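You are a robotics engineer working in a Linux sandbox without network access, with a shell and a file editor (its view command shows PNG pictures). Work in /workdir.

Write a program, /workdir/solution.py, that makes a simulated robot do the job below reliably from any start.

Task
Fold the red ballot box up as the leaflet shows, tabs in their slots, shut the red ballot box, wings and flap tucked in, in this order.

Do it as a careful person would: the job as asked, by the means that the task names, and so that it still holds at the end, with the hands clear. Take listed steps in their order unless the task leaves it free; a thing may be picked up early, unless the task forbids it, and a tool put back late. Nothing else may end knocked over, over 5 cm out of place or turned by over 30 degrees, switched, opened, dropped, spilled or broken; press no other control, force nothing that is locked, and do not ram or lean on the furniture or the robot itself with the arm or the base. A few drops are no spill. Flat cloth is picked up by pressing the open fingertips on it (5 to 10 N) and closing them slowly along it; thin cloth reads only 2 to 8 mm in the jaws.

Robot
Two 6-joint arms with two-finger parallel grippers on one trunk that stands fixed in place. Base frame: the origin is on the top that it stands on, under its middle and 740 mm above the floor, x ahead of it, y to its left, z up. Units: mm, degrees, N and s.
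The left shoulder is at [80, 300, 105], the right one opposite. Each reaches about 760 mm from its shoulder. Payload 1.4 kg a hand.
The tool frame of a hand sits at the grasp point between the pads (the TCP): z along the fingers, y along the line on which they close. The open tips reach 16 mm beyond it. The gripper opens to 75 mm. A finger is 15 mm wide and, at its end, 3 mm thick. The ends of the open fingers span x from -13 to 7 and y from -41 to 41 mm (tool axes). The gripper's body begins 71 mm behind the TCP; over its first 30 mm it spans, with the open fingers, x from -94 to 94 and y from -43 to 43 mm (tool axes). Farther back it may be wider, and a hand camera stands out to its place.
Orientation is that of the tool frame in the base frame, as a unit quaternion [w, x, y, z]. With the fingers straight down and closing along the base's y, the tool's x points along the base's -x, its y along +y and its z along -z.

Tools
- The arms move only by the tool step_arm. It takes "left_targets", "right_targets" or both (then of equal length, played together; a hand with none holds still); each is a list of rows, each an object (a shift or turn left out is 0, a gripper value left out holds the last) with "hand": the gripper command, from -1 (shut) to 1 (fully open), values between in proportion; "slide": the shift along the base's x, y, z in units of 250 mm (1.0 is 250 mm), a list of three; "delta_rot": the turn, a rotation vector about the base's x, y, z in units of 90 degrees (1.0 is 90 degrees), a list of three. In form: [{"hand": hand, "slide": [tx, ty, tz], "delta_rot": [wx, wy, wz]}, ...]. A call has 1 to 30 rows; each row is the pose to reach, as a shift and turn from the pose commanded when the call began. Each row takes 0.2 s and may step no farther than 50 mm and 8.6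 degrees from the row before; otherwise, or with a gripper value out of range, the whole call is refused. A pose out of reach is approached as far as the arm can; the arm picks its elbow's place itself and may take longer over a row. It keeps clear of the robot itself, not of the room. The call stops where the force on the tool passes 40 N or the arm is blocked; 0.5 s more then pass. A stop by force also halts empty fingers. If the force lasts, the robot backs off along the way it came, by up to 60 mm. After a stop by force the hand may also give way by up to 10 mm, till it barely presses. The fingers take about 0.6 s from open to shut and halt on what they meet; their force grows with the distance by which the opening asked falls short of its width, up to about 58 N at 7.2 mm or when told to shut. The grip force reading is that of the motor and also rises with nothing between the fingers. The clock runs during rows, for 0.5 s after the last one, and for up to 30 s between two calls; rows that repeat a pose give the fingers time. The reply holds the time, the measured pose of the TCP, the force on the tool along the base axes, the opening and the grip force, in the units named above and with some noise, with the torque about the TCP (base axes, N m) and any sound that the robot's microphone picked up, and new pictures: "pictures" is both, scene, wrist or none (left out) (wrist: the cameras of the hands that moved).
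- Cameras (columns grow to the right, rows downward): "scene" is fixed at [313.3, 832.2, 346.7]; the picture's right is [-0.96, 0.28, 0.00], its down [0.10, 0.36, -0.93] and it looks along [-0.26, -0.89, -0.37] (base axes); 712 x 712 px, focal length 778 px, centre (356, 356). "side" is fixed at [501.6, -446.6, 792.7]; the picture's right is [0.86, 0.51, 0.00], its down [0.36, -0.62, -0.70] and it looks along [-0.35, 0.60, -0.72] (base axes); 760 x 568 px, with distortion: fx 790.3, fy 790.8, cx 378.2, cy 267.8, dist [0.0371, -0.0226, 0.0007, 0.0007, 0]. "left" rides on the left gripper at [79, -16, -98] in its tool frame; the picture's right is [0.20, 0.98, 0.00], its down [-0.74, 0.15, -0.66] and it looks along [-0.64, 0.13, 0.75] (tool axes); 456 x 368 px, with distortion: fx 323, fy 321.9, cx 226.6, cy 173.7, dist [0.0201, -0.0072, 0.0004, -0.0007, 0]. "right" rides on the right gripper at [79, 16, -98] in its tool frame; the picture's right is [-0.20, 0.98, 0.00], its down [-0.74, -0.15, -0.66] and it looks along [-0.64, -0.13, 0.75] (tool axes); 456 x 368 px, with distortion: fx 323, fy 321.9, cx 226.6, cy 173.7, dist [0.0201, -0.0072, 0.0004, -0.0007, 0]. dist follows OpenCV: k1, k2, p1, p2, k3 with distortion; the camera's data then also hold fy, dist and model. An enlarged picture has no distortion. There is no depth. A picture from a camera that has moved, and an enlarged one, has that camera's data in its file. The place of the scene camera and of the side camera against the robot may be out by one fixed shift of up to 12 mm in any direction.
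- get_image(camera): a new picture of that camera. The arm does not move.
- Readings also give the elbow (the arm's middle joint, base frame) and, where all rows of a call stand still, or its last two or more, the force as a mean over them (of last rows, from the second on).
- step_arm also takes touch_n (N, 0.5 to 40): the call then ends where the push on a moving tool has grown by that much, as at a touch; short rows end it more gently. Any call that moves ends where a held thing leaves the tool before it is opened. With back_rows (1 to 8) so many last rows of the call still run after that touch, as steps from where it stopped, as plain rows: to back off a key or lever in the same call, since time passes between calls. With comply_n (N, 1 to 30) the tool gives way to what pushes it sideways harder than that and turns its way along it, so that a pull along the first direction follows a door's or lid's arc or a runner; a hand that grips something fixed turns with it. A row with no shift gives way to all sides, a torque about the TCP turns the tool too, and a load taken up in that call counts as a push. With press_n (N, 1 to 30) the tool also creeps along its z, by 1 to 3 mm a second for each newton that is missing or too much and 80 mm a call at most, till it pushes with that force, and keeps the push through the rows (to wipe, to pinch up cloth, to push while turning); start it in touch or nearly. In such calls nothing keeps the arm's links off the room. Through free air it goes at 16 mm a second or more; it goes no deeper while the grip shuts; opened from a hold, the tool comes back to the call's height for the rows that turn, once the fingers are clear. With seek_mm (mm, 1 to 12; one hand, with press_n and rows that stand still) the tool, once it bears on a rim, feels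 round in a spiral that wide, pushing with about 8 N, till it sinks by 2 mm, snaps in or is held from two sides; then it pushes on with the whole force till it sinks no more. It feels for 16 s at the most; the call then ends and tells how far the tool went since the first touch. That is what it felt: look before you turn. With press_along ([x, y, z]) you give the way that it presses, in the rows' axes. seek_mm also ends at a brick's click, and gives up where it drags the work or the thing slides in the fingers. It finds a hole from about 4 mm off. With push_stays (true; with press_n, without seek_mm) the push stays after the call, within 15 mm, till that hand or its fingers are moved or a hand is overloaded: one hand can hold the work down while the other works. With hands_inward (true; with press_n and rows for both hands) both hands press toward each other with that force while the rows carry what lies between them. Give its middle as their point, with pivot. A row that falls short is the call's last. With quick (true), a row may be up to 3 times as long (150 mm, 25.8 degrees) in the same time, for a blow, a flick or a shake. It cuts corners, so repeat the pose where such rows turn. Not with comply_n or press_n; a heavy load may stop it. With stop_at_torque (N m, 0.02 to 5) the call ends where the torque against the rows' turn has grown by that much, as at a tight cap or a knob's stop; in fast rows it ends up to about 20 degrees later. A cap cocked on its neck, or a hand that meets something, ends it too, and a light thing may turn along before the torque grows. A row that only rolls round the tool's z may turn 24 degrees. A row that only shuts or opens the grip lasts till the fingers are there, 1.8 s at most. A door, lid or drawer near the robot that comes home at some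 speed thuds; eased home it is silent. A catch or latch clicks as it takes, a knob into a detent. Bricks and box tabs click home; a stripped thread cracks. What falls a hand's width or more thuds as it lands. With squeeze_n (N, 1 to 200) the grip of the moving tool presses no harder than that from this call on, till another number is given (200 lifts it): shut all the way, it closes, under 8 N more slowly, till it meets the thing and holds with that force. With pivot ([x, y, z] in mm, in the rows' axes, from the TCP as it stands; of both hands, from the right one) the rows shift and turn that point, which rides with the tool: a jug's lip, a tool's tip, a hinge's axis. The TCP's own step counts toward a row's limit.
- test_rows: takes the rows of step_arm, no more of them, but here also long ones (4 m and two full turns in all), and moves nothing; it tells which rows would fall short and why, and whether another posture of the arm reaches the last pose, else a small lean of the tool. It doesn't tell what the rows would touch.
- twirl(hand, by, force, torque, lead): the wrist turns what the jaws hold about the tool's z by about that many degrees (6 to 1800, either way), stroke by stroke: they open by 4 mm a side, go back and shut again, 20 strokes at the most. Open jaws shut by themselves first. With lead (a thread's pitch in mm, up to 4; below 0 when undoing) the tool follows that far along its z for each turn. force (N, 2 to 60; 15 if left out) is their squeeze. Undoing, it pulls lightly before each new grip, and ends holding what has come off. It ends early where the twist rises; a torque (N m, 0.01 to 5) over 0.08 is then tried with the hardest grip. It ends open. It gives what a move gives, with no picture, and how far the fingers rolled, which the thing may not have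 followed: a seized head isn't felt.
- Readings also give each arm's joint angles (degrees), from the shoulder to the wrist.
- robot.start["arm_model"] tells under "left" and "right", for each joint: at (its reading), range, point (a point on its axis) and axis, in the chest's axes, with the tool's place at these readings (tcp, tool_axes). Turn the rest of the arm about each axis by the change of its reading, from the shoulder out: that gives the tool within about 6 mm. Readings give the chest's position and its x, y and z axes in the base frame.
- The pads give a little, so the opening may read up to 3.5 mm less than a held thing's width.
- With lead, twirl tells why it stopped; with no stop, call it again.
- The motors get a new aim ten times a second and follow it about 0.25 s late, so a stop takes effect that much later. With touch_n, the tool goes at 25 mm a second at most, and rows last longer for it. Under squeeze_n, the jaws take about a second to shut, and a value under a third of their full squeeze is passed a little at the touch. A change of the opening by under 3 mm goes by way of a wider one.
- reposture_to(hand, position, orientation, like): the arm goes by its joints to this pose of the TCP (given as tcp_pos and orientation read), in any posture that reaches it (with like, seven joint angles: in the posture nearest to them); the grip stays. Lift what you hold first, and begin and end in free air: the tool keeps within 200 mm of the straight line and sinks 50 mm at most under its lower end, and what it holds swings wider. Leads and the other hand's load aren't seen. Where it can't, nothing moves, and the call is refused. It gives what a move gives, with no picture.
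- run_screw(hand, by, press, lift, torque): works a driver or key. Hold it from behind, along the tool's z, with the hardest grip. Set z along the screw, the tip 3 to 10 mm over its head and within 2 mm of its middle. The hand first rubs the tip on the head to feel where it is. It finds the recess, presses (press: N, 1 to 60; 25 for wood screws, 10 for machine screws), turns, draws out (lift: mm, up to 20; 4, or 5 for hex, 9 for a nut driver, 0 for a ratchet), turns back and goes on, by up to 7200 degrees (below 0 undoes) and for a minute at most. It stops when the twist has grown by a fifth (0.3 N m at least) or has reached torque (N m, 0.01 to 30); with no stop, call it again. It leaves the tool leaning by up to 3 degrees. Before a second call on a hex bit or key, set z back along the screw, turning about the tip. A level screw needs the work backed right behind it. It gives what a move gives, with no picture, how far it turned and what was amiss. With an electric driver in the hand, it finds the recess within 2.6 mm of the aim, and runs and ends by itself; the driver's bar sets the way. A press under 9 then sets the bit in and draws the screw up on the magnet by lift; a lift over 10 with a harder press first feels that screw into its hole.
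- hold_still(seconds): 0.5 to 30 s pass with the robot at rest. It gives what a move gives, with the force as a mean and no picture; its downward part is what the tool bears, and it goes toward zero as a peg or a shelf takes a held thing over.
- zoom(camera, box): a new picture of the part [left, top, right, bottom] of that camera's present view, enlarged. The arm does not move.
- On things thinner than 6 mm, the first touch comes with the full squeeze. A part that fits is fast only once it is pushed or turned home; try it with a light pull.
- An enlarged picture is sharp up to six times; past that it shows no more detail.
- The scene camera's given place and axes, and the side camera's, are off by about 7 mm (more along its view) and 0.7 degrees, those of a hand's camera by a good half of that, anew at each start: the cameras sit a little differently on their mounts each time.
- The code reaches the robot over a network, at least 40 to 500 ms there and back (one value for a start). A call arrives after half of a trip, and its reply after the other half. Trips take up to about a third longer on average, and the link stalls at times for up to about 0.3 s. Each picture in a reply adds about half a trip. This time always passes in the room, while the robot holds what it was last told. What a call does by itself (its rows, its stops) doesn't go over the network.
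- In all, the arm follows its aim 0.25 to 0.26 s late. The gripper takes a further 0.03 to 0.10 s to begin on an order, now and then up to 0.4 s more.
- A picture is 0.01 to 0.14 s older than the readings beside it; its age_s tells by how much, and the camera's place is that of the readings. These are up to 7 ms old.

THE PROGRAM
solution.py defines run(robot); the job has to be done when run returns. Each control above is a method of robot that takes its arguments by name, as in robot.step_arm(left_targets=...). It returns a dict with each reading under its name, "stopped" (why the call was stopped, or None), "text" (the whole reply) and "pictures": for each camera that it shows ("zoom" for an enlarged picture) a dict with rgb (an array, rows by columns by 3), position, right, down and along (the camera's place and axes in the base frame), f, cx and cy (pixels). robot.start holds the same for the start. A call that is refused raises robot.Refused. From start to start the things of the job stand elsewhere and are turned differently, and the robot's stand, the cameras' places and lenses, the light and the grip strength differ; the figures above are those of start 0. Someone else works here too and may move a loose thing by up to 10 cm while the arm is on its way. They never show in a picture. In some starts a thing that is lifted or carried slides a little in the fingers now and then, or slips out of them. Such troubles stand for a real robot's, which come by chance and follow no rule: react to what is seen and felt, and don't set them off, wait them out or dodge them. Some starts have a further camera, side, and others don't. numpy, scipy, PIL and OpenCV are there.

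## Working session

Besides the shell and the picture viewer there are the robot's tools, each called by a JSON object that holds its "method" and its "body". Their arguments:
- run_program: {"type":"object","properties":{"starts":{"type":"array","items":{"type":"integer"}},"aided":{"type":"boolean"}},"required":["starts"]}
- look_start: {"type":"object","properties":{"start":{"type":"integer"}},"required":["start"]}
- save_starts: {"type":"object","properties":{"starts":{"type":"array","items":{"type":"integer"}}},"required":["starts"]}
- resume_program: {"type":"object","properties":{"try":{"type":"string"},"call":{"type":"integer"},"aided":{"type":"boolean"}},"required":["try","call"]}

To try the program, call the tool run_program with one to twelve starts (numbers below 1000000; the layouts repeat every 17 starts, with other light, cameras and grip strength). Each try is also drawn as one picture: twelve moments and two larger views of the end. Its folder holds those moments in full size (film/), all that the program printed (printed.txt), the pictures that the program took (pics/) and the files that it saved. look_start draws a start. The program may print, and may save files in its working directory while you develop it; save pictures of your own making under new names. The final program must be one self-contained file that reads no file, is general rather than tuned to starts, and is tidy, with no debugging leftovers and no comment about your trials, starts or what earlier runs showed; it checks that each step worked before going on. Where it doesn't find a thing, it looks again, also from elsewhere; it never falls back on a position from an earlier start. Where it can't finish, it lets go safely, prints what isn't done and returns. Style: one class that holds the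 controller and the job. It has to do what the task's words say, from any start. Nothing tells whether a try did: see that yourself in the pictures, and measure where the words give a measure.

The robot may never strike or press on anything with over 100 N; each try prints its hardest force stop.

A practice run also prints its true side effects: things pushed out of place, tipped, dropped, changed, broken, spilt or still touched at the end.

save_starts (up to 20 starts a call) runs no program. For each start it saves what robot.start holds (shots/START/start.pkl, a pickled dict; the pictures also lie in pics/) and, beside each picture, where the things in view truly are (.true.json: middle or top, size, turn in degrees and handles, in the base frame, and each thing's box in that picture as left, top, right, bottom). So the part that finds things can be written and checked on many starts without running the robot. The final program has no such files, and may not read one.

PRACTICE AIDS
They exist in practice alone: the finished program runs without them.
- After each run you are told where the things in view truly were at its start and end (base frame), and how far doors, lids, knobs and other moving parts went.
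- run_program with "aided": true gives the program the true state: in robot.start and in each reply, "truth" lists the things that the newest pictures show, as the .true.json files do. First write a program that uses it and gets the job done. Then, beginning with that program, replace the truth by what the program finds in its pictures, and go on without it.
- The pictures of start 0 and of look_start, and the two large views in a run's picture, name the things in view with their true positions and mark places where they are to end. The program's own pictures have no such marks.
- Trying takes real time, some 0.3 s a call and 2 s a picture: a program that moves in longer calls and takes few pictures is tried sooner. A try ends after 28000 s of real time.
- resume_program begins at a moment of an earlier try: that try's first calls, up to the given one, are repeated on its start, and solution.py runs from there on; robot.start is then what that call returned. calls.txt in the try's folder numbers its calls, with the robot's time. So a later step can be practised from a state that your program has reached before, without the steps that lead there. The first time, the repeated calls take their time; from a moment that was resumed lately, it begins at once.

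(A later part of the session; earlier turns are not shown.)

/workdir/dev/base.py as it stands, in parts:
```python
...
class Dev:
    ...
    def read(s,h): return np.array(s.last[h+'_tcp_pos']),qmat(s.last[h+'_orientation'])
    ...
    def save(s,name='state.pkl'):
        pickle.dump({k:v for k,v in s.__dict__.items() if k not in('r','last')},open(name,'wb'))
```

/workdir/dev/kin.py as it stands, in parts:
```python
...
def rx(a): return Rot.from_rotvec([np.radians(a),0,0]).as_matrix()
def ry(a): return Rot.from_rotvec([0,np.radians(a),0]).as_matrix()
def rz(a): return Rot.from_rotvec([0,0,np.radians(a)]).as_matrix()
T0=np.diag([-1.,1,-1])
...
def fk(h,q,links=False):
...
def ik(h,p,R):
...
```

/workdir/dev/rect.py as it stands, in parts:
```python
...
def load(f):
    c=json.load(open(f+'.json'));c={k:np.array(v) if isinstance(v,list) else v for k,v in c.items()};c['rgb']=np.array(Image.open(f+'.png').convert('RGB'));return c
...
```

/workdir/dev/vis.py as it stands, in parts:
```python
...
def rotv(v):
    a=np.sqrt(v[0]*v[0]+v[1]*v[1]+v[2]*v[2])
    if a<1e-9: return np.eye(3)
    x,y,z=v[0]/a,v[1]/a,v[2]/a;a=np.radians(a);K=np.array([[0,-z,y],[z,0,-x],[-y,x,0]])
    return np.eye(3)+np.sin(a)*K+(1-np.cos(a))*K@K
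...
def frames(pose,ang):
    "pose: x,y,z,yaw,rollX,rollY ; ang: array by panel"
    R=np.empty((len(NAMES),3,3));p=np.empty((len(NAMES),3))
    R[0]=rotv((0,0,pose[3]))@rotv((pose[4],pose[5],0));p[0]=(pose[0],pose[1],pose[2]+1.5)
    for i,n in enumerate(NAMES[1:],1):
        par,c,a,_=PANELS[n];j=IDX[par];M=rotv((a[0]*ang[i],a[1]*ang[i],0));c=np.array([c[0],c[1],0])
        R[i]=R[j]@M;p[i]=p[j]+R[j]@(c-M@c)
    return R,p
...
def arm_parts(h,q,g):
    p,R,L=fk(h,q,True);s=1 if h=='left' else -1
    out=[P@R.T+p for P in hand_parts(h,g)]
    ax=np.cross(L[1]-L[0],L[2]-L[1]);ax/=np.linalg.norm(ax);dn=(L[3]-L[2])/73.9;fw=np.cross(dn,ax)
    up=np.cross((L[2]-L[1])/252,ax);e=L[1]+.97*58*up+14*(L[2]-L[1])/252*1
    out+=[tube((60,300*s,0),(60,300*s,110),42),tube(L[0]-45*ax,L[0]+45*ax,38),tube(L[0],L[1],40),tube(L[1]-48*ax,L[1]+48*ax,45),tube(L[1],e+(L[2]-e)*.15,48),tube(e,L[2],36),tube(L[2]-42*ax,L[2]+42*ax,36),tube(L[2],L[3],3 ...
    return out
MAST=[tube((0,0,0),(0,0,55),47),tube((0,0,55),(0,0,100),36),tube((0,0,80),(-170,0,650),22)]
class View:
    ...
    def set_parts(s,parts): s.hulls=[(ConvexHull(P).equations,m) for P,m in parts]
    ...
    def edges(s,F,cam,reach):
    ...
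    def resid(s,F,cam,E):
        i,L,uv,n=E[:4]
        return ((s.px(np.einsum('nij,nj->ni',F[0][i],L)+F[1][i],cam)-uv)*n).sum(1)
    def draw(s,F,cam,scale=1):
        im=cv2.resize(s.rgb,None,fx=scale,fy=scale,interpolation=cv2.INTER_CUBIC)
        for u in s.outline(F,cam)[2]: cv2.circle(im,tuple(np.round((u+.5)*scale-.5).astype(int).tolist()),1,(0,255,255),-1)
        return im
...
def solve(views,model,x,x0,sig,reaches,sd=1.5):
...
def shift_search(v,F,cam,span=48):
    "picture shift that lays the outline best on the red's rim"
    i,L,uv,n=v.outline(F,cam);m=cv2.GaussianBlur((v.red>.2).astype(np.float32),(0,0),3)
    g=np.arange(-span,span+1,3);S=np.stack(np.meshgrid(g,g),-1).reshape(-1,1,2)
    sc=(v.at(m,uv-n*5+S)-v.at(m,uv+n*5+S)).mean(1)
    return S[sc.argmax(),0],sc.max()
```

{"method": "run_program", "body": {"starts": [3,8], "aided": true}}

```text
start 3: the program ran to its end; ended at 106 s after 118 calls; force stops 0; side effects: none; picture: runs/009_start3/film.png
truly, at the start (base frame, mm): red ballot box middle [138.0, 46.0, 2.0], turned 86.0 degrees; red ballot box right front ear middle [233.0, 159.0, 2.0], turned to -0.0 degrees (shut 90.0, open 0.0); red ballot box right inner wall middle [152.0, 244.0, 2.0], turned to 0.0 degrees (shut 90.0, open 0.0); red ballot box right wall top middle [150.0, 210.0, 2.0], turned to 0.0 degrees (shut 90.0, open 0.0); red ballot box right outer wall middle [147.0, 175.0, 2.0], turned to -0.0 degrees (shut 90.0, open 0.0); red ballot box left front ear middle [216.0, -80.0, 2.0], turned to -0.0 degrees (shut 90.0, open 0.0); red ballot box front wall middle [226.0, 40.0, 2.0], turned to 0.0 degrees (shut 90.0, open 0.0); red ballot box left inner wall middle [124.0, -153.0, 2.0], turned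 to 0.0 degrees (shut 90.0, open 0.0); red ballot box left wall top middle [127.0, -119.0, 2.0], turned to 0.0 degrees (shut 90.0, open 0.0); red ballot box left outer wall middle [129.0, -84.0, 2.0], turned to -0.0 degrees (shut 90.0, open 0.0); red ballot box right back ear middle [60.0, 171.0, 2.0], turned to -0.0 degrees (shut 90.0, open 0.0); red ballot box left back ear middle [43.0, -68.0, 2.0], turned to 0.0 degrees (shut 90.0, open 0.0); red ballot box back wall middle [50.0, 52.0, 2.0], turned to -0.0 degrees (shut 90.0, open 0.0)
truly, at the end (base frame, mm): red ballot box middle [138.0, 46.0, 2.0], turned 86.0 degrees; red ballot box right front ear middle [233.0, 159.0, 2.0], turned to -0.0 degrees (shut 90.0, open 0.0); red ballot box right inner wall middle [152.0, 244.0, 2.0], turned to 0.0 degrees (shut 90.0, open 0.0); red ballot box right wall top middle [150.0, 210.0, 2.0], turned to 0.0 degrees (shut 90.0, open 0.0); red ballot box right outer wall middle [147.0, 175.0, 2.0], turned to -0.0 degrees (shut 90.0, open 0.0); red ballot box left front ear middle [216.0, -80.0, 2.0], turned to -0.0 degrees (shut 90.0, open 0.0); red ballot box left inner wall middle [124.0, -153.0, 2.0], turned to 0.0 degrees (shut 90.0, open 0.0); red ballot box left wall top middle [127.0, -119.0, 2.0], turned to 0.0 degrees (shut 90.0, open 0.0); red ballot box front wall middle [226.0, 40.0, 2.0], turned to 0.0 degrees (shut 90.0, open 0.0); red ballot box left outer wall middle [129.0, -84.0, 2.0], turned to -0.0 degrees (shut 90.0, open 0.0); red ballot box right back ear middle [60.0, 171.0, 2.0], turned to -0.0 degrees (shut 90.0, open 0.0); red ballot box left back ear middle [43.0, -68.0, 2.0], turned to 0.0 degrees (shut 90.0, open 0.0); red ballot box back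 wall middle [50.0, 52.0, 2.0], turned to -0.0 degrees (shut 90.0, open 0.0); red ballot box right lid wing middle [-29.0, 168.0, 2.0], turned to 0.0 degrees (shut 90.0, open 0.0)
truly, parts that move: red ballot box right front ear turns from 90 (shut) to 0 (open) degrees: -0 at the start, -0 to -0 on the way, -0 at the end; red ballot box right inner wall turns from 90 (shut) to 0 (open) degrees: 0 at the start, 0 to 0 on the way, 0 at the end; red ballot box right wall top turns from 90 (shut) to 0 (open) degrees: 0 at the start, 0 to 0 on the way, 0 at the end; red ballot box right outer wall turns from 90 (shut) to 0 (open) degrees: -0 at the start, -0 to -0 on the way, -0 at the end; red ballot box left front ear turns from 90 (shut) to 0 (open) degrees: -0 at the start, -0 to -0 on the way, -0 at the end; red ballot box front wall turns from 90 (shut) to 0 (open) degrees: 0 at the start, 0 to 0 on the way, 0 at the end; red ballot box left inner wall turns from 90 (shut) to 0 (open) degrees: 0 at the start, 0 to 0 on the way, 0 at the end; red ballot box left wall top turns from 90 (shut) to 0 (open) degrees: 0 at the start, 0 to 0 on the way, 0 at the end
it found no way there; nothing moved
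it found no way there; nothing moved

start 8: the program ran to its end; ended at 108 s after 116 calls; force stops 0; side effects: none; picture: runs/009_start8/film.png
truly, at the start (base frame, mm): red ballot box middle [216.0, -7.0, 2.0], turned 73.0 degrees; red ballot box right inner wall middle [274.0, 183.0, 2.0], turned to 0.0 degrees (shut 90.0, open 0.0); red ballot box right wall top middle [264.0, 151.0, 2.0], turned to 0.0 degrees (shut 90.0, open 0.0); red ballot box left front ear middle [263.0, -147.0, 2.0], turned to -0.0 degrees (shut 90.0, open 0.0); red ballot box right front ear middle [334.0, 82.0, 2.0], turned to -0.0 degrees (shut 90.0, open 0.0); red ballot box right outer wall middle [254.0, 117.0, 2.0], turned to -0.0 degrees (shut 90.0, open 0.0); red ballot box left inner wall middle [157.0, -197.0, 2.0], turned to 0.0 degrees (shut 90.0, open 0.0); red ballot box left wall top middle [167.0, -165.0, 2.0], turned to 0.0 degrees (shut 90.0, open 0.0); red ballot box left outer wall middle [178.0, -131.0, 2.0], turned to -0.0 degrees (shut 90.0, open 0.0); red ballot box right back ear middle [168.0, 133.0, 2.0], turned to -0.0 degrees (shut 90.0, open 0.0); red ballot box front wall middle [300.0, -33.0, 2.0], turned to 0.0 degrees (shut 90.0, open 0.0); red ballot box right lid wing middle [81.0, 150.0, 2.0], turned to 0.0 degrees (shut 90.0, open 0.0); red ballot box left back ear middle [98.0, -96.0, 2.0], turned to 0.0 degrees (shut 90.0, open 0.0); red ballot box back wall middle [131.0, 19.0, 2.0], turned to -0.0 degrees (shut 90.0, open 0.0); red ballot box lid middle [48.0, 44.0, 2.0], turned to -0.0 degrees (shut 90.0, open 0.0)
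truly, at the end (base frame, mm): red ballot box middle [216.0, -7.0, 2.0], turned 73.0 degrees; red ballot box right inner wall middle [274.0, 183.0, 2.0], turned to 0.0 degrees (shut 90.0, open 0.0); red ballot box right wall top middle [264.0, 151.0, 2.0], turned to 0.0 degrees (shut 90.0, open 0.0); red ballot box left front ear middle [263.0, -147.0, 2.0], turned to -0.0 degrees (shut 90.0, open 0.0); red ballot box right outer wall middle [254.0, 117.0, 2.0], turned to -0.0 degrees (shut 90.0, open 0.0); red ballot box left inner wall middle [157.0, -197.0, 2.0], turned to 0.0 degrees (shut 90.0, open 0.0); red ballot box left wall top middle [167.0, -165.0, 2.0], turned to 0.0 degrees (shut 90.0, open 0.0); red ballot box right front ear middle [334.0, 82.0, 2.0], turned to -0.0 degrees (shut 90.0, open 0.0); red ballot box left outer wall middle [178.0, -131.0, 2.0], turned to -0.0 degrees (shut 90.0, open 0.0); red ballot box right back ear middle [168.0, 133.0, 2.0], turned to -0.0 degrees (shut 90.0, open 0.0); red ballot box front wall middle [300.0, -33.0, 2.0], turned to 0.0 degrees (shut 90.0, open 0.0); red ballot box right lid wing middle [81.0, 150.0, 2.0], turned to 0.0 degrees (shut 90.0, open 0.0); red ballot box left back ear middle [98.0, -96.0, 2.0], turned to 0.0 degrees (shut 90.0, open 0.0); red ballot box back wall middle [131.0, 19.0, 2.0], turned to -0.0 degrees (shut 90.0, open 0.0); red ballot box lid middle [48.0, 44.0, 2.0], turned to -0.0 degrees (shut 90.0, open 0.0); red ballot box left lid wing middle [16.0, -61.0, 2.0], turned to 0.0 degrees (shut 90.0, open 0.0)
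truly, parts that move: red ballot box right inner wall turns from 90 (shut) to 0 (open) degrees: 0 at the start, 0 to 0 on the way, 0 at the end; red ballot box right wall top turns from 90 (shut) to 0 (open) degrees: 0 at the start, 0 to 0 on the way, 0 at the end; red ballot box left front ear turns from 90 (shut) to 0 (open) degrees: -0 at the start, -0 to -0 on the way, -0 at the end; red ballot box right front ear turns from 90 (shut) to 0 (open) degrees: -0 at the start, -0 to -0 on the way, -0 at the end; red ballot box right outer wall turns from 90 (shut) to 0 (open) degrees: -0 at the start, -0 to -0 on the way, -0 at the end; red ballot box left inner wall turns from 90 (shut) to 0 (open) degrees: 0 at the start, 0 to 0 on the way, 0 at the end; red ballot box left wall top turns from 90 (shut) to 0 (open) degrees: 0 at the start, 0 to 0 on the way, 0 at the end; red ballot box left outer wall turns from 90 (shut) to 0 (open) degrees: -0 at the start, -0 to -0 on the way, -0 at the end
```

```bash
cd /workdir; cat > dev/cal1.py <<'E'
import sys,pickle,time
exec(open('/workdir/dev/kin.py').read());exec(open('/workdir/dev/vis.py').read())
from PIL import Image
np.set_printoptions(precision=1,suppress=True,linewidth=170)
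run=sys.argv[1];D=pickle.load(open(f'/workdir/runs/{run}/data.pkl','rb'))
t=D['truth'];u=np.array(t['right inner wall']['centre'])-t['left inner wall']['centre']
pose=[*t['']['centre'][:2],0,np.degrees(np.arctan2(u[1],u[0])),0,0];F=frames(pose,np.zeros(17))
def mk(pic,name,last):
    v=View(pic,name);parts=[(P,6) for P in MAST]
    for h in ('left','right'):
        A=arm_parts(h,last[h+'_joint angles'],last[h+'_gripper_width'])
        parts+=[(P,4 if h==name else 15) for P in (A[:9]+A[12:] if h==name else A)]
    v.set_parts(parts);return v
ims=[];out=[]
for d in D['data']+[dict(h=c,pic=p,last=D['last']) for c,p in D['fixed']]:
    v=mk(d['pic'],d['h'],d['last'])
    sh,sc=shift_search(v,F,(v.pos,v.R))
    x=np.array([0,0,0,np.degrees(sh[1]/v.f[0]),-np.degrees(sh[0]/v.f[0]),0])
    cam=lambda x:(v.pos+x[:3],v.R@rotv(x[3:]))
    x,I=solve([v],lambda x:[(F,cam(x))],x,np.zeros(6),np.array([10,10,10,4,4,4.]),[16,12,8,5,3,3])
    out.append(dict(h=d['h'],last=d['last'],cam=cam(x),cam0=(v.pos,v.R),I={k:I[k] for k in('sd','inl','n','rms')},cmd=d.get('cmd')))
    if len(ims)%4==0: print(d['h'],x,I['sd'][:3],I['inl'],I['n'],round(I['rms'],2))
    ims.append(cv2.resize(v.draw(F,cam(x)),(456,368)))
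pickle.dump((out,pose),open(f'/workdir/runs/{run}/fit.pkl','wb'))
sel=ims[:44:7]+ims[-2:]
Image.fromarray(np.vstack([np.hstack(sel[i:i+3]) for i in(0,3,6)])).save('/workdir/pics/m.png')
E
time python3 dev/cal1.py 009_start8;  python3 dev/cal1.py 009_start3
```

```text
left [-4.4  3.8  6.3  1.8  3.3  0.5] [1.  0.6 0.5] 144 157 0.29
left [ 0.3 -6.1 -6.8 -2.9  1.4 -1.1] [2.6 1.5 1.5] 78 103 0.21
left [ 0.6 -9.   3.5 -1.4  3.1 -0.3] [1.5 0.8 1.2] 94 97 0.42
left [ 1.  12.   1.3  2.9 -0.1 -0.9] [1.8 1.6 2.1] 96 121 0.36
left [-0.5  9.9  5.8  3.1  1.3 -0. ] [1.2 0.6 0.5] 110 114 0.37
left [-4.1  6.4  5.9  2.2  2.5  0.7] [1.3 0.9 0.6] 150 153 0.36
right [ 7.7 12.2  6.  -0.5  3.1 -4.9] [5.7 3.  1.9] 84 85 0.29
right [-10.4  -6.9 -10.3  -1.1   5.6  -5.4] [0.6 0.5 0.5] 139 172 0.28
right [ 6.4 15.6 -2.  -0.3  2.1 -6.2] [2.1 2.5 1.6] 55 87 0.26
right [ 5.3 12.2  1.9 -0.1  3.  -5.2] [3.5 1.4 0.8] 77 85 0.22
right [ 8.9 10.7 -4.3 -0.9  2.8 -5.1] [1.8 2.3 0.5] 66 71 0.23
scene [ 1.4 -2.6  1.6  0.2  0.   0.5] [3.2 3.1 5. ] 120 142 0.21
left [-10.8   1.   -4.3   0.9   0.9  -3.2] [1.1 0.8 0.9] 128 143 0.33
left [-8.8  0.1 -0.5  0.   1.9 -4.2] [1.3 1.7 1.2] 87 94 0.4
left [-7.8 11.5 -2.7 -0.5  1.5 -4.2] [1.4 1.5 1.7] 94 109 0.33
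left [11.9 -2.3  6.2  0.6  2.3 -3.7] [1.2 0.8 1.3] 74 99 0.27
left [ -4.3   1.9 -10.9   0.8   0.3  -4.5] [7.2 7.6 4. ] 35 48 0.39
left [11.  -1.8 -0.8  0.3  1.7 -3.3] [3.1 1.5 0.5] 108 111 0.27
right [-9.6 10.3 -9.3 -2.8 -3.   0.1] [1.5 0.6 0.9] 118 133 0.31
right [-11.2   7.7 -13.6  -3.6  -0.7   0.4] [0.9 0.4 0.6] 152 178 0.26
right [-11.3   4.5  -9.   -1.8   0.8   1. ] [3.  2.2 2.1] 79 81 0.31
right [-11.2   8.9 -12.9  -3.   -1.2   0.1] [1.1 0.6 1.3] 108 116 0.28
right [-0.   4.3 -7.4  0.1  1.1  2.8] [5.9 4.4 3.2] 39 49 0.28
scene [-3.4 -8.   0.8 -0.6  0.7 -0.1] [1.3 1.2 1.8] 228 290 0.39
real	0m4.363s
user	0m4.360s
sys	0m0.215s
```

View /workdir/pics/m.png

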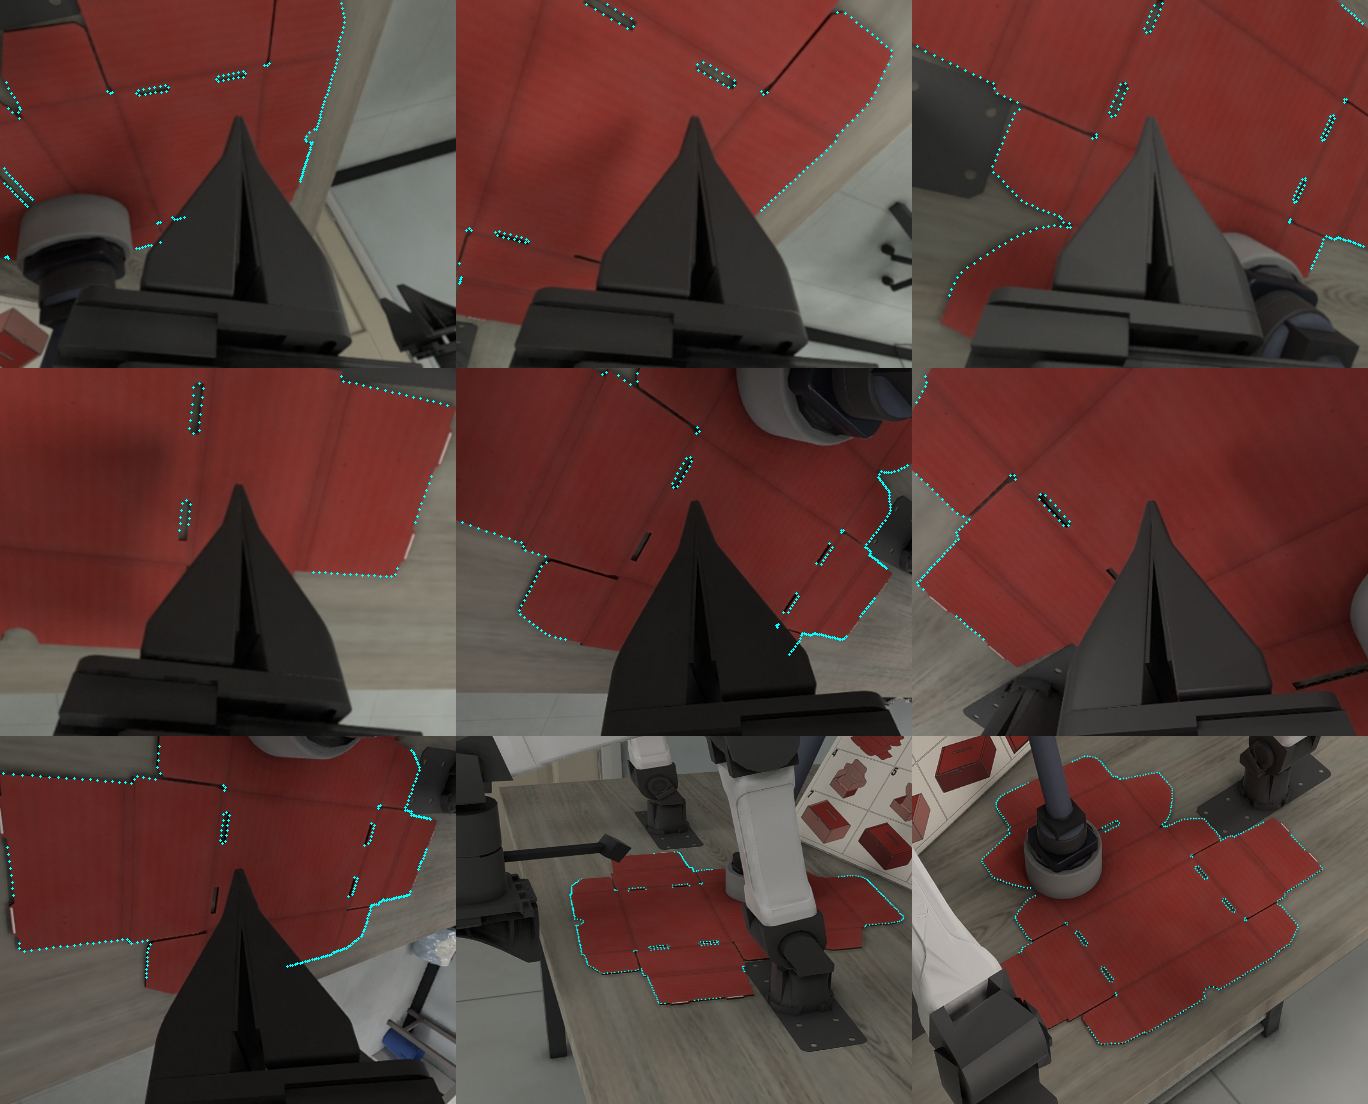

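```bash
cd /workdir; cat > dev/cal2.py <<'E'
import sys,pickle,time
exec(open('/workdir/dev/cal1.py').read().split('ims=[]')[0])
from scipy.optimize import least_squares
out,_=pickle.load(open(f'/workdir/runs/{run}/fit.pkl','rb'))
def torques(h,q):
    p,R,L=fk(h,q,True);s=1 if h=='left' else -1
    ax=np.cross(L[1]-L[0],L[2]-L[1]);ax/=np.linalg.norm(ax);dn=(L[3]-L[2])/73.9;fw=np.cross(dn,ax)
    ms=[(1.47,(L[0]+L[1])/2),(.98,(L[1]+L[2])/2),(.47,(L[2]+L[3])/2+30*fw),(.4,L[3]+20*R[:,2]),(.55,p+R@[-40,0,-100])]
    T=[0]
    for k,(o,a) in enumerate([(L[0],ax),(L[1],ax),(L[2],ax),(L[3],-s*fw),(L[3],-s*R[:,2])]):
        T.append(sum(np.cross(c-o,[0,0,-9.81*m])@a for m,c in ms[k:])/1000)
    return np.array(T)
for h in ('left','right'):
    rows=[]
    for d,o in zip(D['data'],out):
        if d['h']!=h or o['I']['inl']<60: continue
        v=mk(d['pic'],h,d['last']);E=v.edges(F,o['cam'],2);e=v.resid(F,o['cam'],E);k=abs(e)<1.2;E=[a[k] for a in E[:4]]
        q=np.delete(d['last'][h+'_joint angles'],2);p,R=fk(h,q)
        s=1 if h=='left' else -1
        if not rows: Rc=R.T@v.R;pc=R.T@(v.pos-p)
        q=ik(h,v.pos-v.R@Rc.T@pc,v.R@Rc.T)
        rows.append((v,E,q,torques(h,q),np.sign(ik(h,*d['cmd'])-q),o))
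    def cam(q,x):
        p,R=fk(h,q);return p+R@(pc+x[6:9]),R@Rc@rotv(x[9:12])
    models={'off':(0,lambda x,r:0),'flex':(5,lambda x,r:np.r_[0,x[12:17]]*r[3]),'flex+play':(10,lambda x,r:np.r_[0,x[12:17]]*r[3]+np.r_[0,0,0,x[17:20]]*np.tanh(r[3]/.03)),
       'flex+dir':(11,lambda x,r:np.r_[0,x[12:17]]*r[3]+x[17:23]*r[4]),'gain':(6,lambda x,r:x[12:18]*(r[2]-[50,0,100,50,90,0])/100)}
    for name,(n,fn) in models.items():
        def res(x): return np.concatenate([r[0].resid(F,cam(r[2]+x[:6]+fn(x,r),x),r[1]) for r in rows]+[x/np.r_[[3]*6,[4]*3,[1]*3,[5]*n]*2])
        S=least_squares(res,np.zeros(12+n),loss='soft_l1');x=S.x
        tipe=[]
        for r in rows:
            c=cam(r[2]+x[:6]+fn(x,r),x);c2=r[5]['cam'];t=Rc.T@([0,0,16]-pc);tipe.append(c[0]+c[1]@t-c2[0]-c2[1]@t)
        print(h,name,'rms px %.2f'%np.sqrt(np.mean(S.fun**2)),'tip',np.std(tipe,0),'dq',x[:6],'he',x[6:12],np.round(x[12:],2).tolist())
E
python3 dev/cal2.py 009_start8;  python3 dev/cal2.py 009_start3
```

```text
left off rms px 2.81 tip [1.2 1.9 1.7] dq [-0.2  1.4 -0.9  1.5  2.4  1.3] he [ 7.1 -3.5 -0.7 -0.4 -0.   0.1] []
left flex rms px 1.90 tip [0.8 1.3 1.3] dq [-0.1  0.3 -1.4  1.6  2.4  1.4] he [ 5.5 -4.   2.4  0.2  0.   0.1] [0.03, 0.08, 1.67, -1.3, -5.23]
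left flex+play rms px 1.75 tip [0.8 1.2 1.2] dq [-0.1  0.1 -1.2  1.3  2.4  1.4] he [ 5.1 -4.3  1.1  0.3  0.1  0.3] [0.02, 0.14, 0.91, 0.98, 0.08, 0.18, -0.39, -0.18, 0.0, 0.0]
left flex+dir rms px 1.61 tip [0.8 1.2 1.1] dq [-0.1  0.5 -1.2  1.1  2.5  1.5] he [ 6.  -4.5  0.4  0.   0.   0.2] [-0.0, 0.15, 1.49, -0.36, -6.6, -0.15, -0.15, -0.13, -0.03, 0.02, -0.02]
left gain rms px 2.11 tip [1.2 1.4 1.4] dq [-0.1  1.6 -0.9  1.9  2.4  1.5] he [ 6.7 -4.7 -0.4 -0.4 -0.   0.1] [-1.05, -2.68, -1.59, -2.59, 0.4, 0.17]
right off rms px 2.12 tip [2.1 1.3 1.5] dq [ 0.8 -0.3  0.6 -2.1 -0.7 -5.6] he [-1.4 -1.  -0.9  1.  -0.4 -0.5] []
right flex rms px 2.08 tip [2.3 1.2 1.4] dq [ 0.9 -0.4 -2.5 -2.3 -0.7 -5.5] he [-1.5 -1.  -1.4  0.9 -0.4 -0.5] [0.01, 0.69, -0.31, 0.25, 16.85]
right flex+play rms px 2.08 tip [2.3 1.2 1.4] dq [ 0.9 -0.4 -2.6 -2.3 -0.6 -5.5] he [-1.5 -1.1 -1.3  0.9 -0.4 -0.5] [0.01, 0.7, -0.16, 0.08, 0.01, -0.05, 0.01, 0.7, 0.0, 0.0]
right flex+dir rms px 1.84 tip [2.  1.2 1.3] dq [ 0.9 -0.6 -2.8 -2.3 -0.6 -5.7] he [-1.2 -1.3 -1.1  0.9 -0.3 -0.3] [0.04, 0.76, -0.38, -0.47, 7.24, -0.15, -0.02, 0.04, -0.05, 0.03, -0.08]
right gain rms px 1.98 tip [1.8 1.3 1.7] dq [ 0.9  0.   0.9 -2.3 -0.6 -5.6] he [-0.4 -0.5 -1.8  0.6 -0.3 -0.5] [-1.32, -2.5, -1.87, -1.19, -0.24, -0.31]
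left off rms px 2.78 tip [1.4 1.7 1.2] dq [-1.9  0.3  1.3  0.  -1.1  1.9] he [-6.  -1.5 -0.8 -1.  -0.5 -0.3] []
left flex rms px 2.29 tip [1.  1.7 1. ] dq [-2.1 -1.5  0.9  0.4 -1.5  1.8] he [-7.6 -2.   2.  -0.4  0.   0.1] [0.16, 0.04, 1.77, -1.97, -21.1]
left flex+play rms px 2.26 tip [0.9 1.6 1.1] dq [-1.9 -1.1  1.1  0.4 -1.3  1.9] he [-7.7 -2.   1.5 -0.4 -0.1  0. ] [0.11, -0.02, 1.04, -0.74, 0.3, 0.21, -0.16, -1.16, 0.0, 0.0]
left flex+dir rms px 2.19 tip [1.  1.7 1.1] dq [-2.1 -1.7  0.9  0.5 -1.5  1.8] he [-8.  -2.   2.6 -0.3 -0.1  0.1] [0.17, 0.04, 1.85, -2.38, -23.46, 0.01, 0.05, 0.05, 0.1, 0.0, 0.01]
left gain rms px 2.48 tip [1.6 1.8 1.2] dq [-1.8  0.2  1.4  0.7 -1.5  1.8] he [-5.3 -3.2  0.3 -1.2  0.   0.2] [-1.23, -2.66, -2.09, -3.01, -0.65, -0.02]
right off rms px 2.76 tip [2.  1.4 2.7] dq [ 1.2  0.1  0.7 -3.5 -0.2  3.4] he [ 0.9 -3.3  4.3 -0.6 -0.5  0.3] []
right flex rms px 2.44 tip [1.9 1.5 2.5] dq [ 0.9 -3.3  2.5 -2.3 -0.7  3.3] he [-2.9 -4.3 13.   0.6 -0.5  0.2] [0.22, -0.48, 2.43, -6.14, -6.49]
right flex+play rms px 2.38 tip [1.9 1.5 2.4] dq [ 0.9 -2.9  2.6 -2.2 -0.6  3.2] he [-2.9 -4.6 12.5  0.5 -0.4  0.2] [0.18, -0.52, 1.93, -6.02, 0.18, 0.12, 0.08, -0.23, 0.0, 0.0]
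right flex+dir rms px 2.19 tip [1.7 1.2 2. ] dq [ 1.1 -3.3  1.8 -2.6 -0.2  3.4] he [-3.6 -4.5 11.2  0.4 -0.3  0.4] [0.24, -0.24, 1.86, -4.5, -17.23, -0.14, 0.01, -0.06, -0.12, -0.14, 0.01]
right gain rms px 2.52 tip [1.9 1.5 2.3] dq [ 1.4 -1.   1.1 -3.2 -0.3  3.3] he [-0.9 -3.7  6.7 -0.1 -0.3  0.3] [-1.43, 0.57, -0.91, -1.33, -2.42, 0.68]
```

```bash
cd /workdir; cat > dev/cal3.py <<'E'
src=open('/workdir/dev/cal2.py').read()
exec(src.split("for h in ('left','right'):\n    rows")[0])
def fkg(h,q,g):
    s=1 if h=='left' else -1;g=g.reshape(-1,6)
    R=rotv(g[0,3:])@rz(-s*q[0]);p=np.array([60,300.*s,105])+g[0,:3]+R@([20,0,0]+g[1,:3])
    R=R@rotv(g[1,3:])@ry(q[1]);p=p+R@([0,0,264]+g[2,:3])
    R=R@rotv(g[2,3:])@ry(q[2]-90);p=p+R@([245,0,60]+g[3,:3])
    R=R@rotv(g[3,3:])@ry(q[3]-90);p=p+R@([0,0,-73.9]+g[4,:3])
    R=R@rotv(g[4,3:])@rx(s*(q[4]-90));p=p+R@g[5,:3];R=R@rotv(g[5,3:])@rz(s*q[5]);p=p+R@[-44,0,-166.4]
    return p,R@T0
for h in ('left','right'):
    rows=[]
    for d,o in zip(D['data'],out):
        if d['h']!=h or o['I']['inl']<60 or o['I']['inl']<.75*o['I']['n']: continue
        v=mk(d['pic'],h,d['last']);E=v.edges(F,o['cam'],2);e=v.resid(F,o['cam'],E);k=abs(e)<1.2;E=[a[k] for a in E[:4]]
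        q=np.delete(d['last'][h+'_joint angles'],2);p,R=fk(h,q)
        if not rows: Rc=R.T@v.R;pc=R.T@(v.pos-p)
        q=ik(h,v.pos-v.R@Rc.T@pc,v.R@Rc.T)
        c=o['cam'];r0=v.resid(F,c,E);J=np.column_stack([(v.resid(F,(c[0]+e[:3],c[1]@rotv(e[3:])),E)-r0)/.01 for e in np.eye(6)*.01])
        Q,U=np.linalg.qr(J);rows.append((c,U,Q.T@r0,q,torques(h,q),np.sign(ik(h,*d['cmd'])-q),len(r0)))
    def err(r,q,x,g):
        p,R=fkg(h,q,g);c=(p+R@(pc+x[6:9]),R@Rc@rotv(x[9:12]))
        return r[1]@np.r_[c[0]-r[0][0],np.degrees(Rot.from_matrix(r[0][1].T@c[1]).as_rotvec())]+r[2]
    N=sum(r[6] for r in rows);Z=np.zeros(36)
    models={'off':([],lambda x,r:(0,Z)),'base':([4]*3+[1]*3,lambda x,r:(0,np.r_[x,Z[6:]])),'geo':(([4]*3+[1]*3)*6,lambda x,r:(0,x)),
      'base+flex':([4]*3+[1]*3+[1]*5,lambda x,r:(np.r_[0,x[6:11]]*r[4],np.r_[x[:6],Z[6:]])),
      'base+flex+dir':([4]*3+[1]*3+[1]*11,lambda x,r:(np.r_[0,x[6:11]]*r[4]+x[11:17]*r[5],np.r_[x[:6],Z[6:]])),
      'sin':([2]*12,lambda x,r:(x[:6]*np.sin(np.radians(r[3]))+x[6:]*np.cos(np.radians(r[3])),Z))}
    for name,(pr,fn) in models.items():
        def res(x): return np.concatenate([err(r,r[3]+x[:6]+fn(x[12:],r)[0],x,fn(x[12:],r)[1]) for r in rows]+[x/np.r_[[3]*6,[4]*3,[1]*3,pr]*2])
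        S=least_squares(res,np.zeros(12+len(pr)));x=S.x
        print(h,len(rows),name,'rms %.2f'%np.sqrt(np.sum(S.fun[:6*len(rows)]**2)/N),'dq',x[:6],'he',x[6:12],np.round(x[12:],2).tolist() if name!='geo' else '')
E
python3 dev/cal3.py 009_start8;  python3 dev/cal3.py 009_start3
```

```text
left 20 off rms 2.66 dq [-0.2  1.1 -0.7  1.4  2.5  1.5] he [ 7.3 -3.5  0.5 -0.5 -0.1  0.1] []
left 20 base rms 1.05 dq [1.1 0.9 0.5 1.3 2.1 2.6] he [ 7.2 -3.4 -4.6 -0.3 -0.2 -0.2] [9.19, -0.2, -5.62, -0.41, -1.36, -0.12]
left 20 geo rms 0.81 dq [0.2 0.  0.1 0.9 1.4 2.3] he [ 6.2 -3.1 -1.  -0.1 -0.3 -0.2] 
left 20 base+flex rms 0.86 dq [ 0.9 -0.1  0.7  1.   2.   2.4] he [ 6.  -3.2 -0.5  0.1 -0.2 -0.1] [7.34, -0.22, -0.81, -0.0, -1.16, -0.1, 0.05, -0.04, 1.16, -1.9, 0.05]
left 20 base+flex+dir rms 0.52 dq [0.8 0.4 0.3 0.9 2.  2.3] he [ 6.7 -3.2 -1.6 -0.  -0.2 -0.1] [6.8, -0.46, -1.69, -0.27, -1.26, -0.08, 0.04, 0.04, 0.92, -1.66, 0.11, -0.14, -0.03, -0.03, 0.01, -0.01, 0.0]
left 20 sin rms 1.82 dq [-0.2 -3.2  1.  -5.5  1.8  1.4] he [ 7.  -3.4  1.2 -0.4 -0.2  0.1] [-0.12, -0.9, -1.69, 5.72, 0.73, 0.11, 0.42, 4.57, 1.48, 5.06, -0.11, 0.48]
right 19 off rms 2.01 dq [ 0.9 -0.4  0.6 -2.1 -0.7 -5.4] he [-0.8 -2.3 -0.5  0.9 -0.1 -0.5] []
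right 19 base rms 1.04 dq [-0.2 -0.1  0.7 -2.2 -0.5 -6.4] he [ 3.4 -2.4 -2.3  0.4  0.1 -0.4] [-6.68, 7.2, -1.07, -0.45, -0.89, -0.02]
right 19 geo rms 0.68 dq [-0.3 -0.  -0.2 -1.7 -0.2 -6.1] he [ 3.5 -2.2  0.1  0.2  0.1 -0.4] 
right 19 base+flex rms 0.73 dq [-0.4 -0.4 -0.4 -3.1 -0.3 -6.6] he [ 2.8 -2.6  2.2  0.5  0.1 -0.3] [-8.17, 6.74, 6.41, -0.31, -0.59, -0.04, 0.08, 0.33, 0.98, -1.66, 0.4]
right 19 base+flex+dir rms 0.44 dq [-0.3 -0.4 -0.3 -2.6 -0.4 -6.6] he [ 3.4 -2.4  0.   0.4  0.1 -0.4] [-7.88, 6.93, 2.22, -0.43, -0.75, -0.03, 0.07, 0.22, 0.76, -0.91, 0.08, -0.11, 0.01, -0.0, -0.03, -0.02, 0.04]
right 19 sin rms 1.78 dq [-0.2  0.3  2.2 -4.1 -1.8 -5. ] he [ 0.5 -1.8 -1.1  0.4 -0.1 -0.5] [0.54, -0.97, -1.14, 1.38, 1.45, 0.09, 1.37, -0.38, 1.28, 1.3, 0.14, -0.28]
left 19 off rms 2.69 dq [-1.9  0.2  1.6 -0.4 -1.1  2.1] he [-6.1 -1.6 -2.3 -0.9 -0.5 -0.3] []
left 19 base rms 1.00 dq [-0.7  1.4  0.5  0.8 -1.9  3. ] he [-5.7 -1.7 -4.4 -0.8 -0.3 -0.3] [3.87, 2.43, -6.41, -0.46, -1.72, 0.08]
left 19 geo rms 0.71 dq [-0.7  0.5  0.3  0.4 -1.6  2.4] he [-6.4 -1.4 -2.6 -0.5 -0.2 -0.2] 
left 19 base+flex rms 0.76 dq [-0.8 -0.1  0.7  0.2 -2.   2.9] he [-7.  -1.7 -1.2 -0.3 -0.1 -0.1] [4.39, 1.64, -0.65, -0.16, -1.4, 0.09, 0.13, 0.11, 0.98, -1.99, 0.32]
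left 19 base+flex+dir rms 0.64 dq [-0.6 -0.3  1.1 -0.  -2.   3.1] he [-7.2 -1.5 -2.5 -0.2 -0.2 -0.1] [5.16, 1.81, -0.3, 0.09, -1.3, 0.07, 0.12, 0.06, 0.94, -1.42, 0.34, -0.1, -0.04, -0.0, -0.02, -0.02, 0.05]
left 19 sin rms 1.89 dq [-4.3 -3.   9.9 -4.4 -5.5  2.2] he [-4.1 -3.2 -1.8 -1.3  0.1  0.4] [2.25, -2.33, -7.26, 3.52, 4.25, -0.04, 1.18, 3.6, 5.1, 2.57, -0.08, -0.1]
right 16 off rms 2.73 dq [ 1.3  0.2  0.4 -3.2 -0.2  3.2] he [-0.1 -3.1  3.9 -0.5 -0.6  0.5] []
right 16 base rms 1.09 dq [-0.6  1.3 -0.4 -3.3 -0.3  1.3] he [ 0.3 -3.7  2.5 -0.3 -0.8  0.2] [-15.6, 0.76, -0.56, -0.08, -1.03, -0.07]
right 16 geo rms 0.88 dq [-0.1  0.2 -0.5 -2.9  0.4  1.1] he [ 0.5 -4.3  1.3 -0.4 -0.6  0.4] 
right 16 base+flex rms 0.86 dq [-0.7 -0.8  0.2 -3.2 -0.3  1.2] he [-0.7 -4.3  6.3  0.1 -0.7  0.3] [-14.93, 2.2, 1.04, -0.27, -0.76, -0.07, 0.12, -0.03, 1.23, -2.69, 0.06]
right 16 base+flex+dir rms 0.68 dq [-0.6 -1.2  0.2 -3.  -0.2  1.2] he [-1.  -4.5  4.4 -0.  -0.6  0.4] [-15.23, 1.82, -1.22, -0.95, -0.77, -0.07, 0.1, -0.08, 0.82, -1.29, -0.1, -0.13, 0.02, -0.01, -0.0, -0.0, 0.04]
right 16 sin rms 2.28 dq [ 4.4 -3.2  1.1 -3.8  1.3  3.8] he [-0.3 -3.5  8.  -0.4 -0.3  0.9] [-2.96, 0.84, -1.09, 0.9, -1.29, -0.01, -0.91, 2.92, 0.43, 1.43, 0.91, -0.94]
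```

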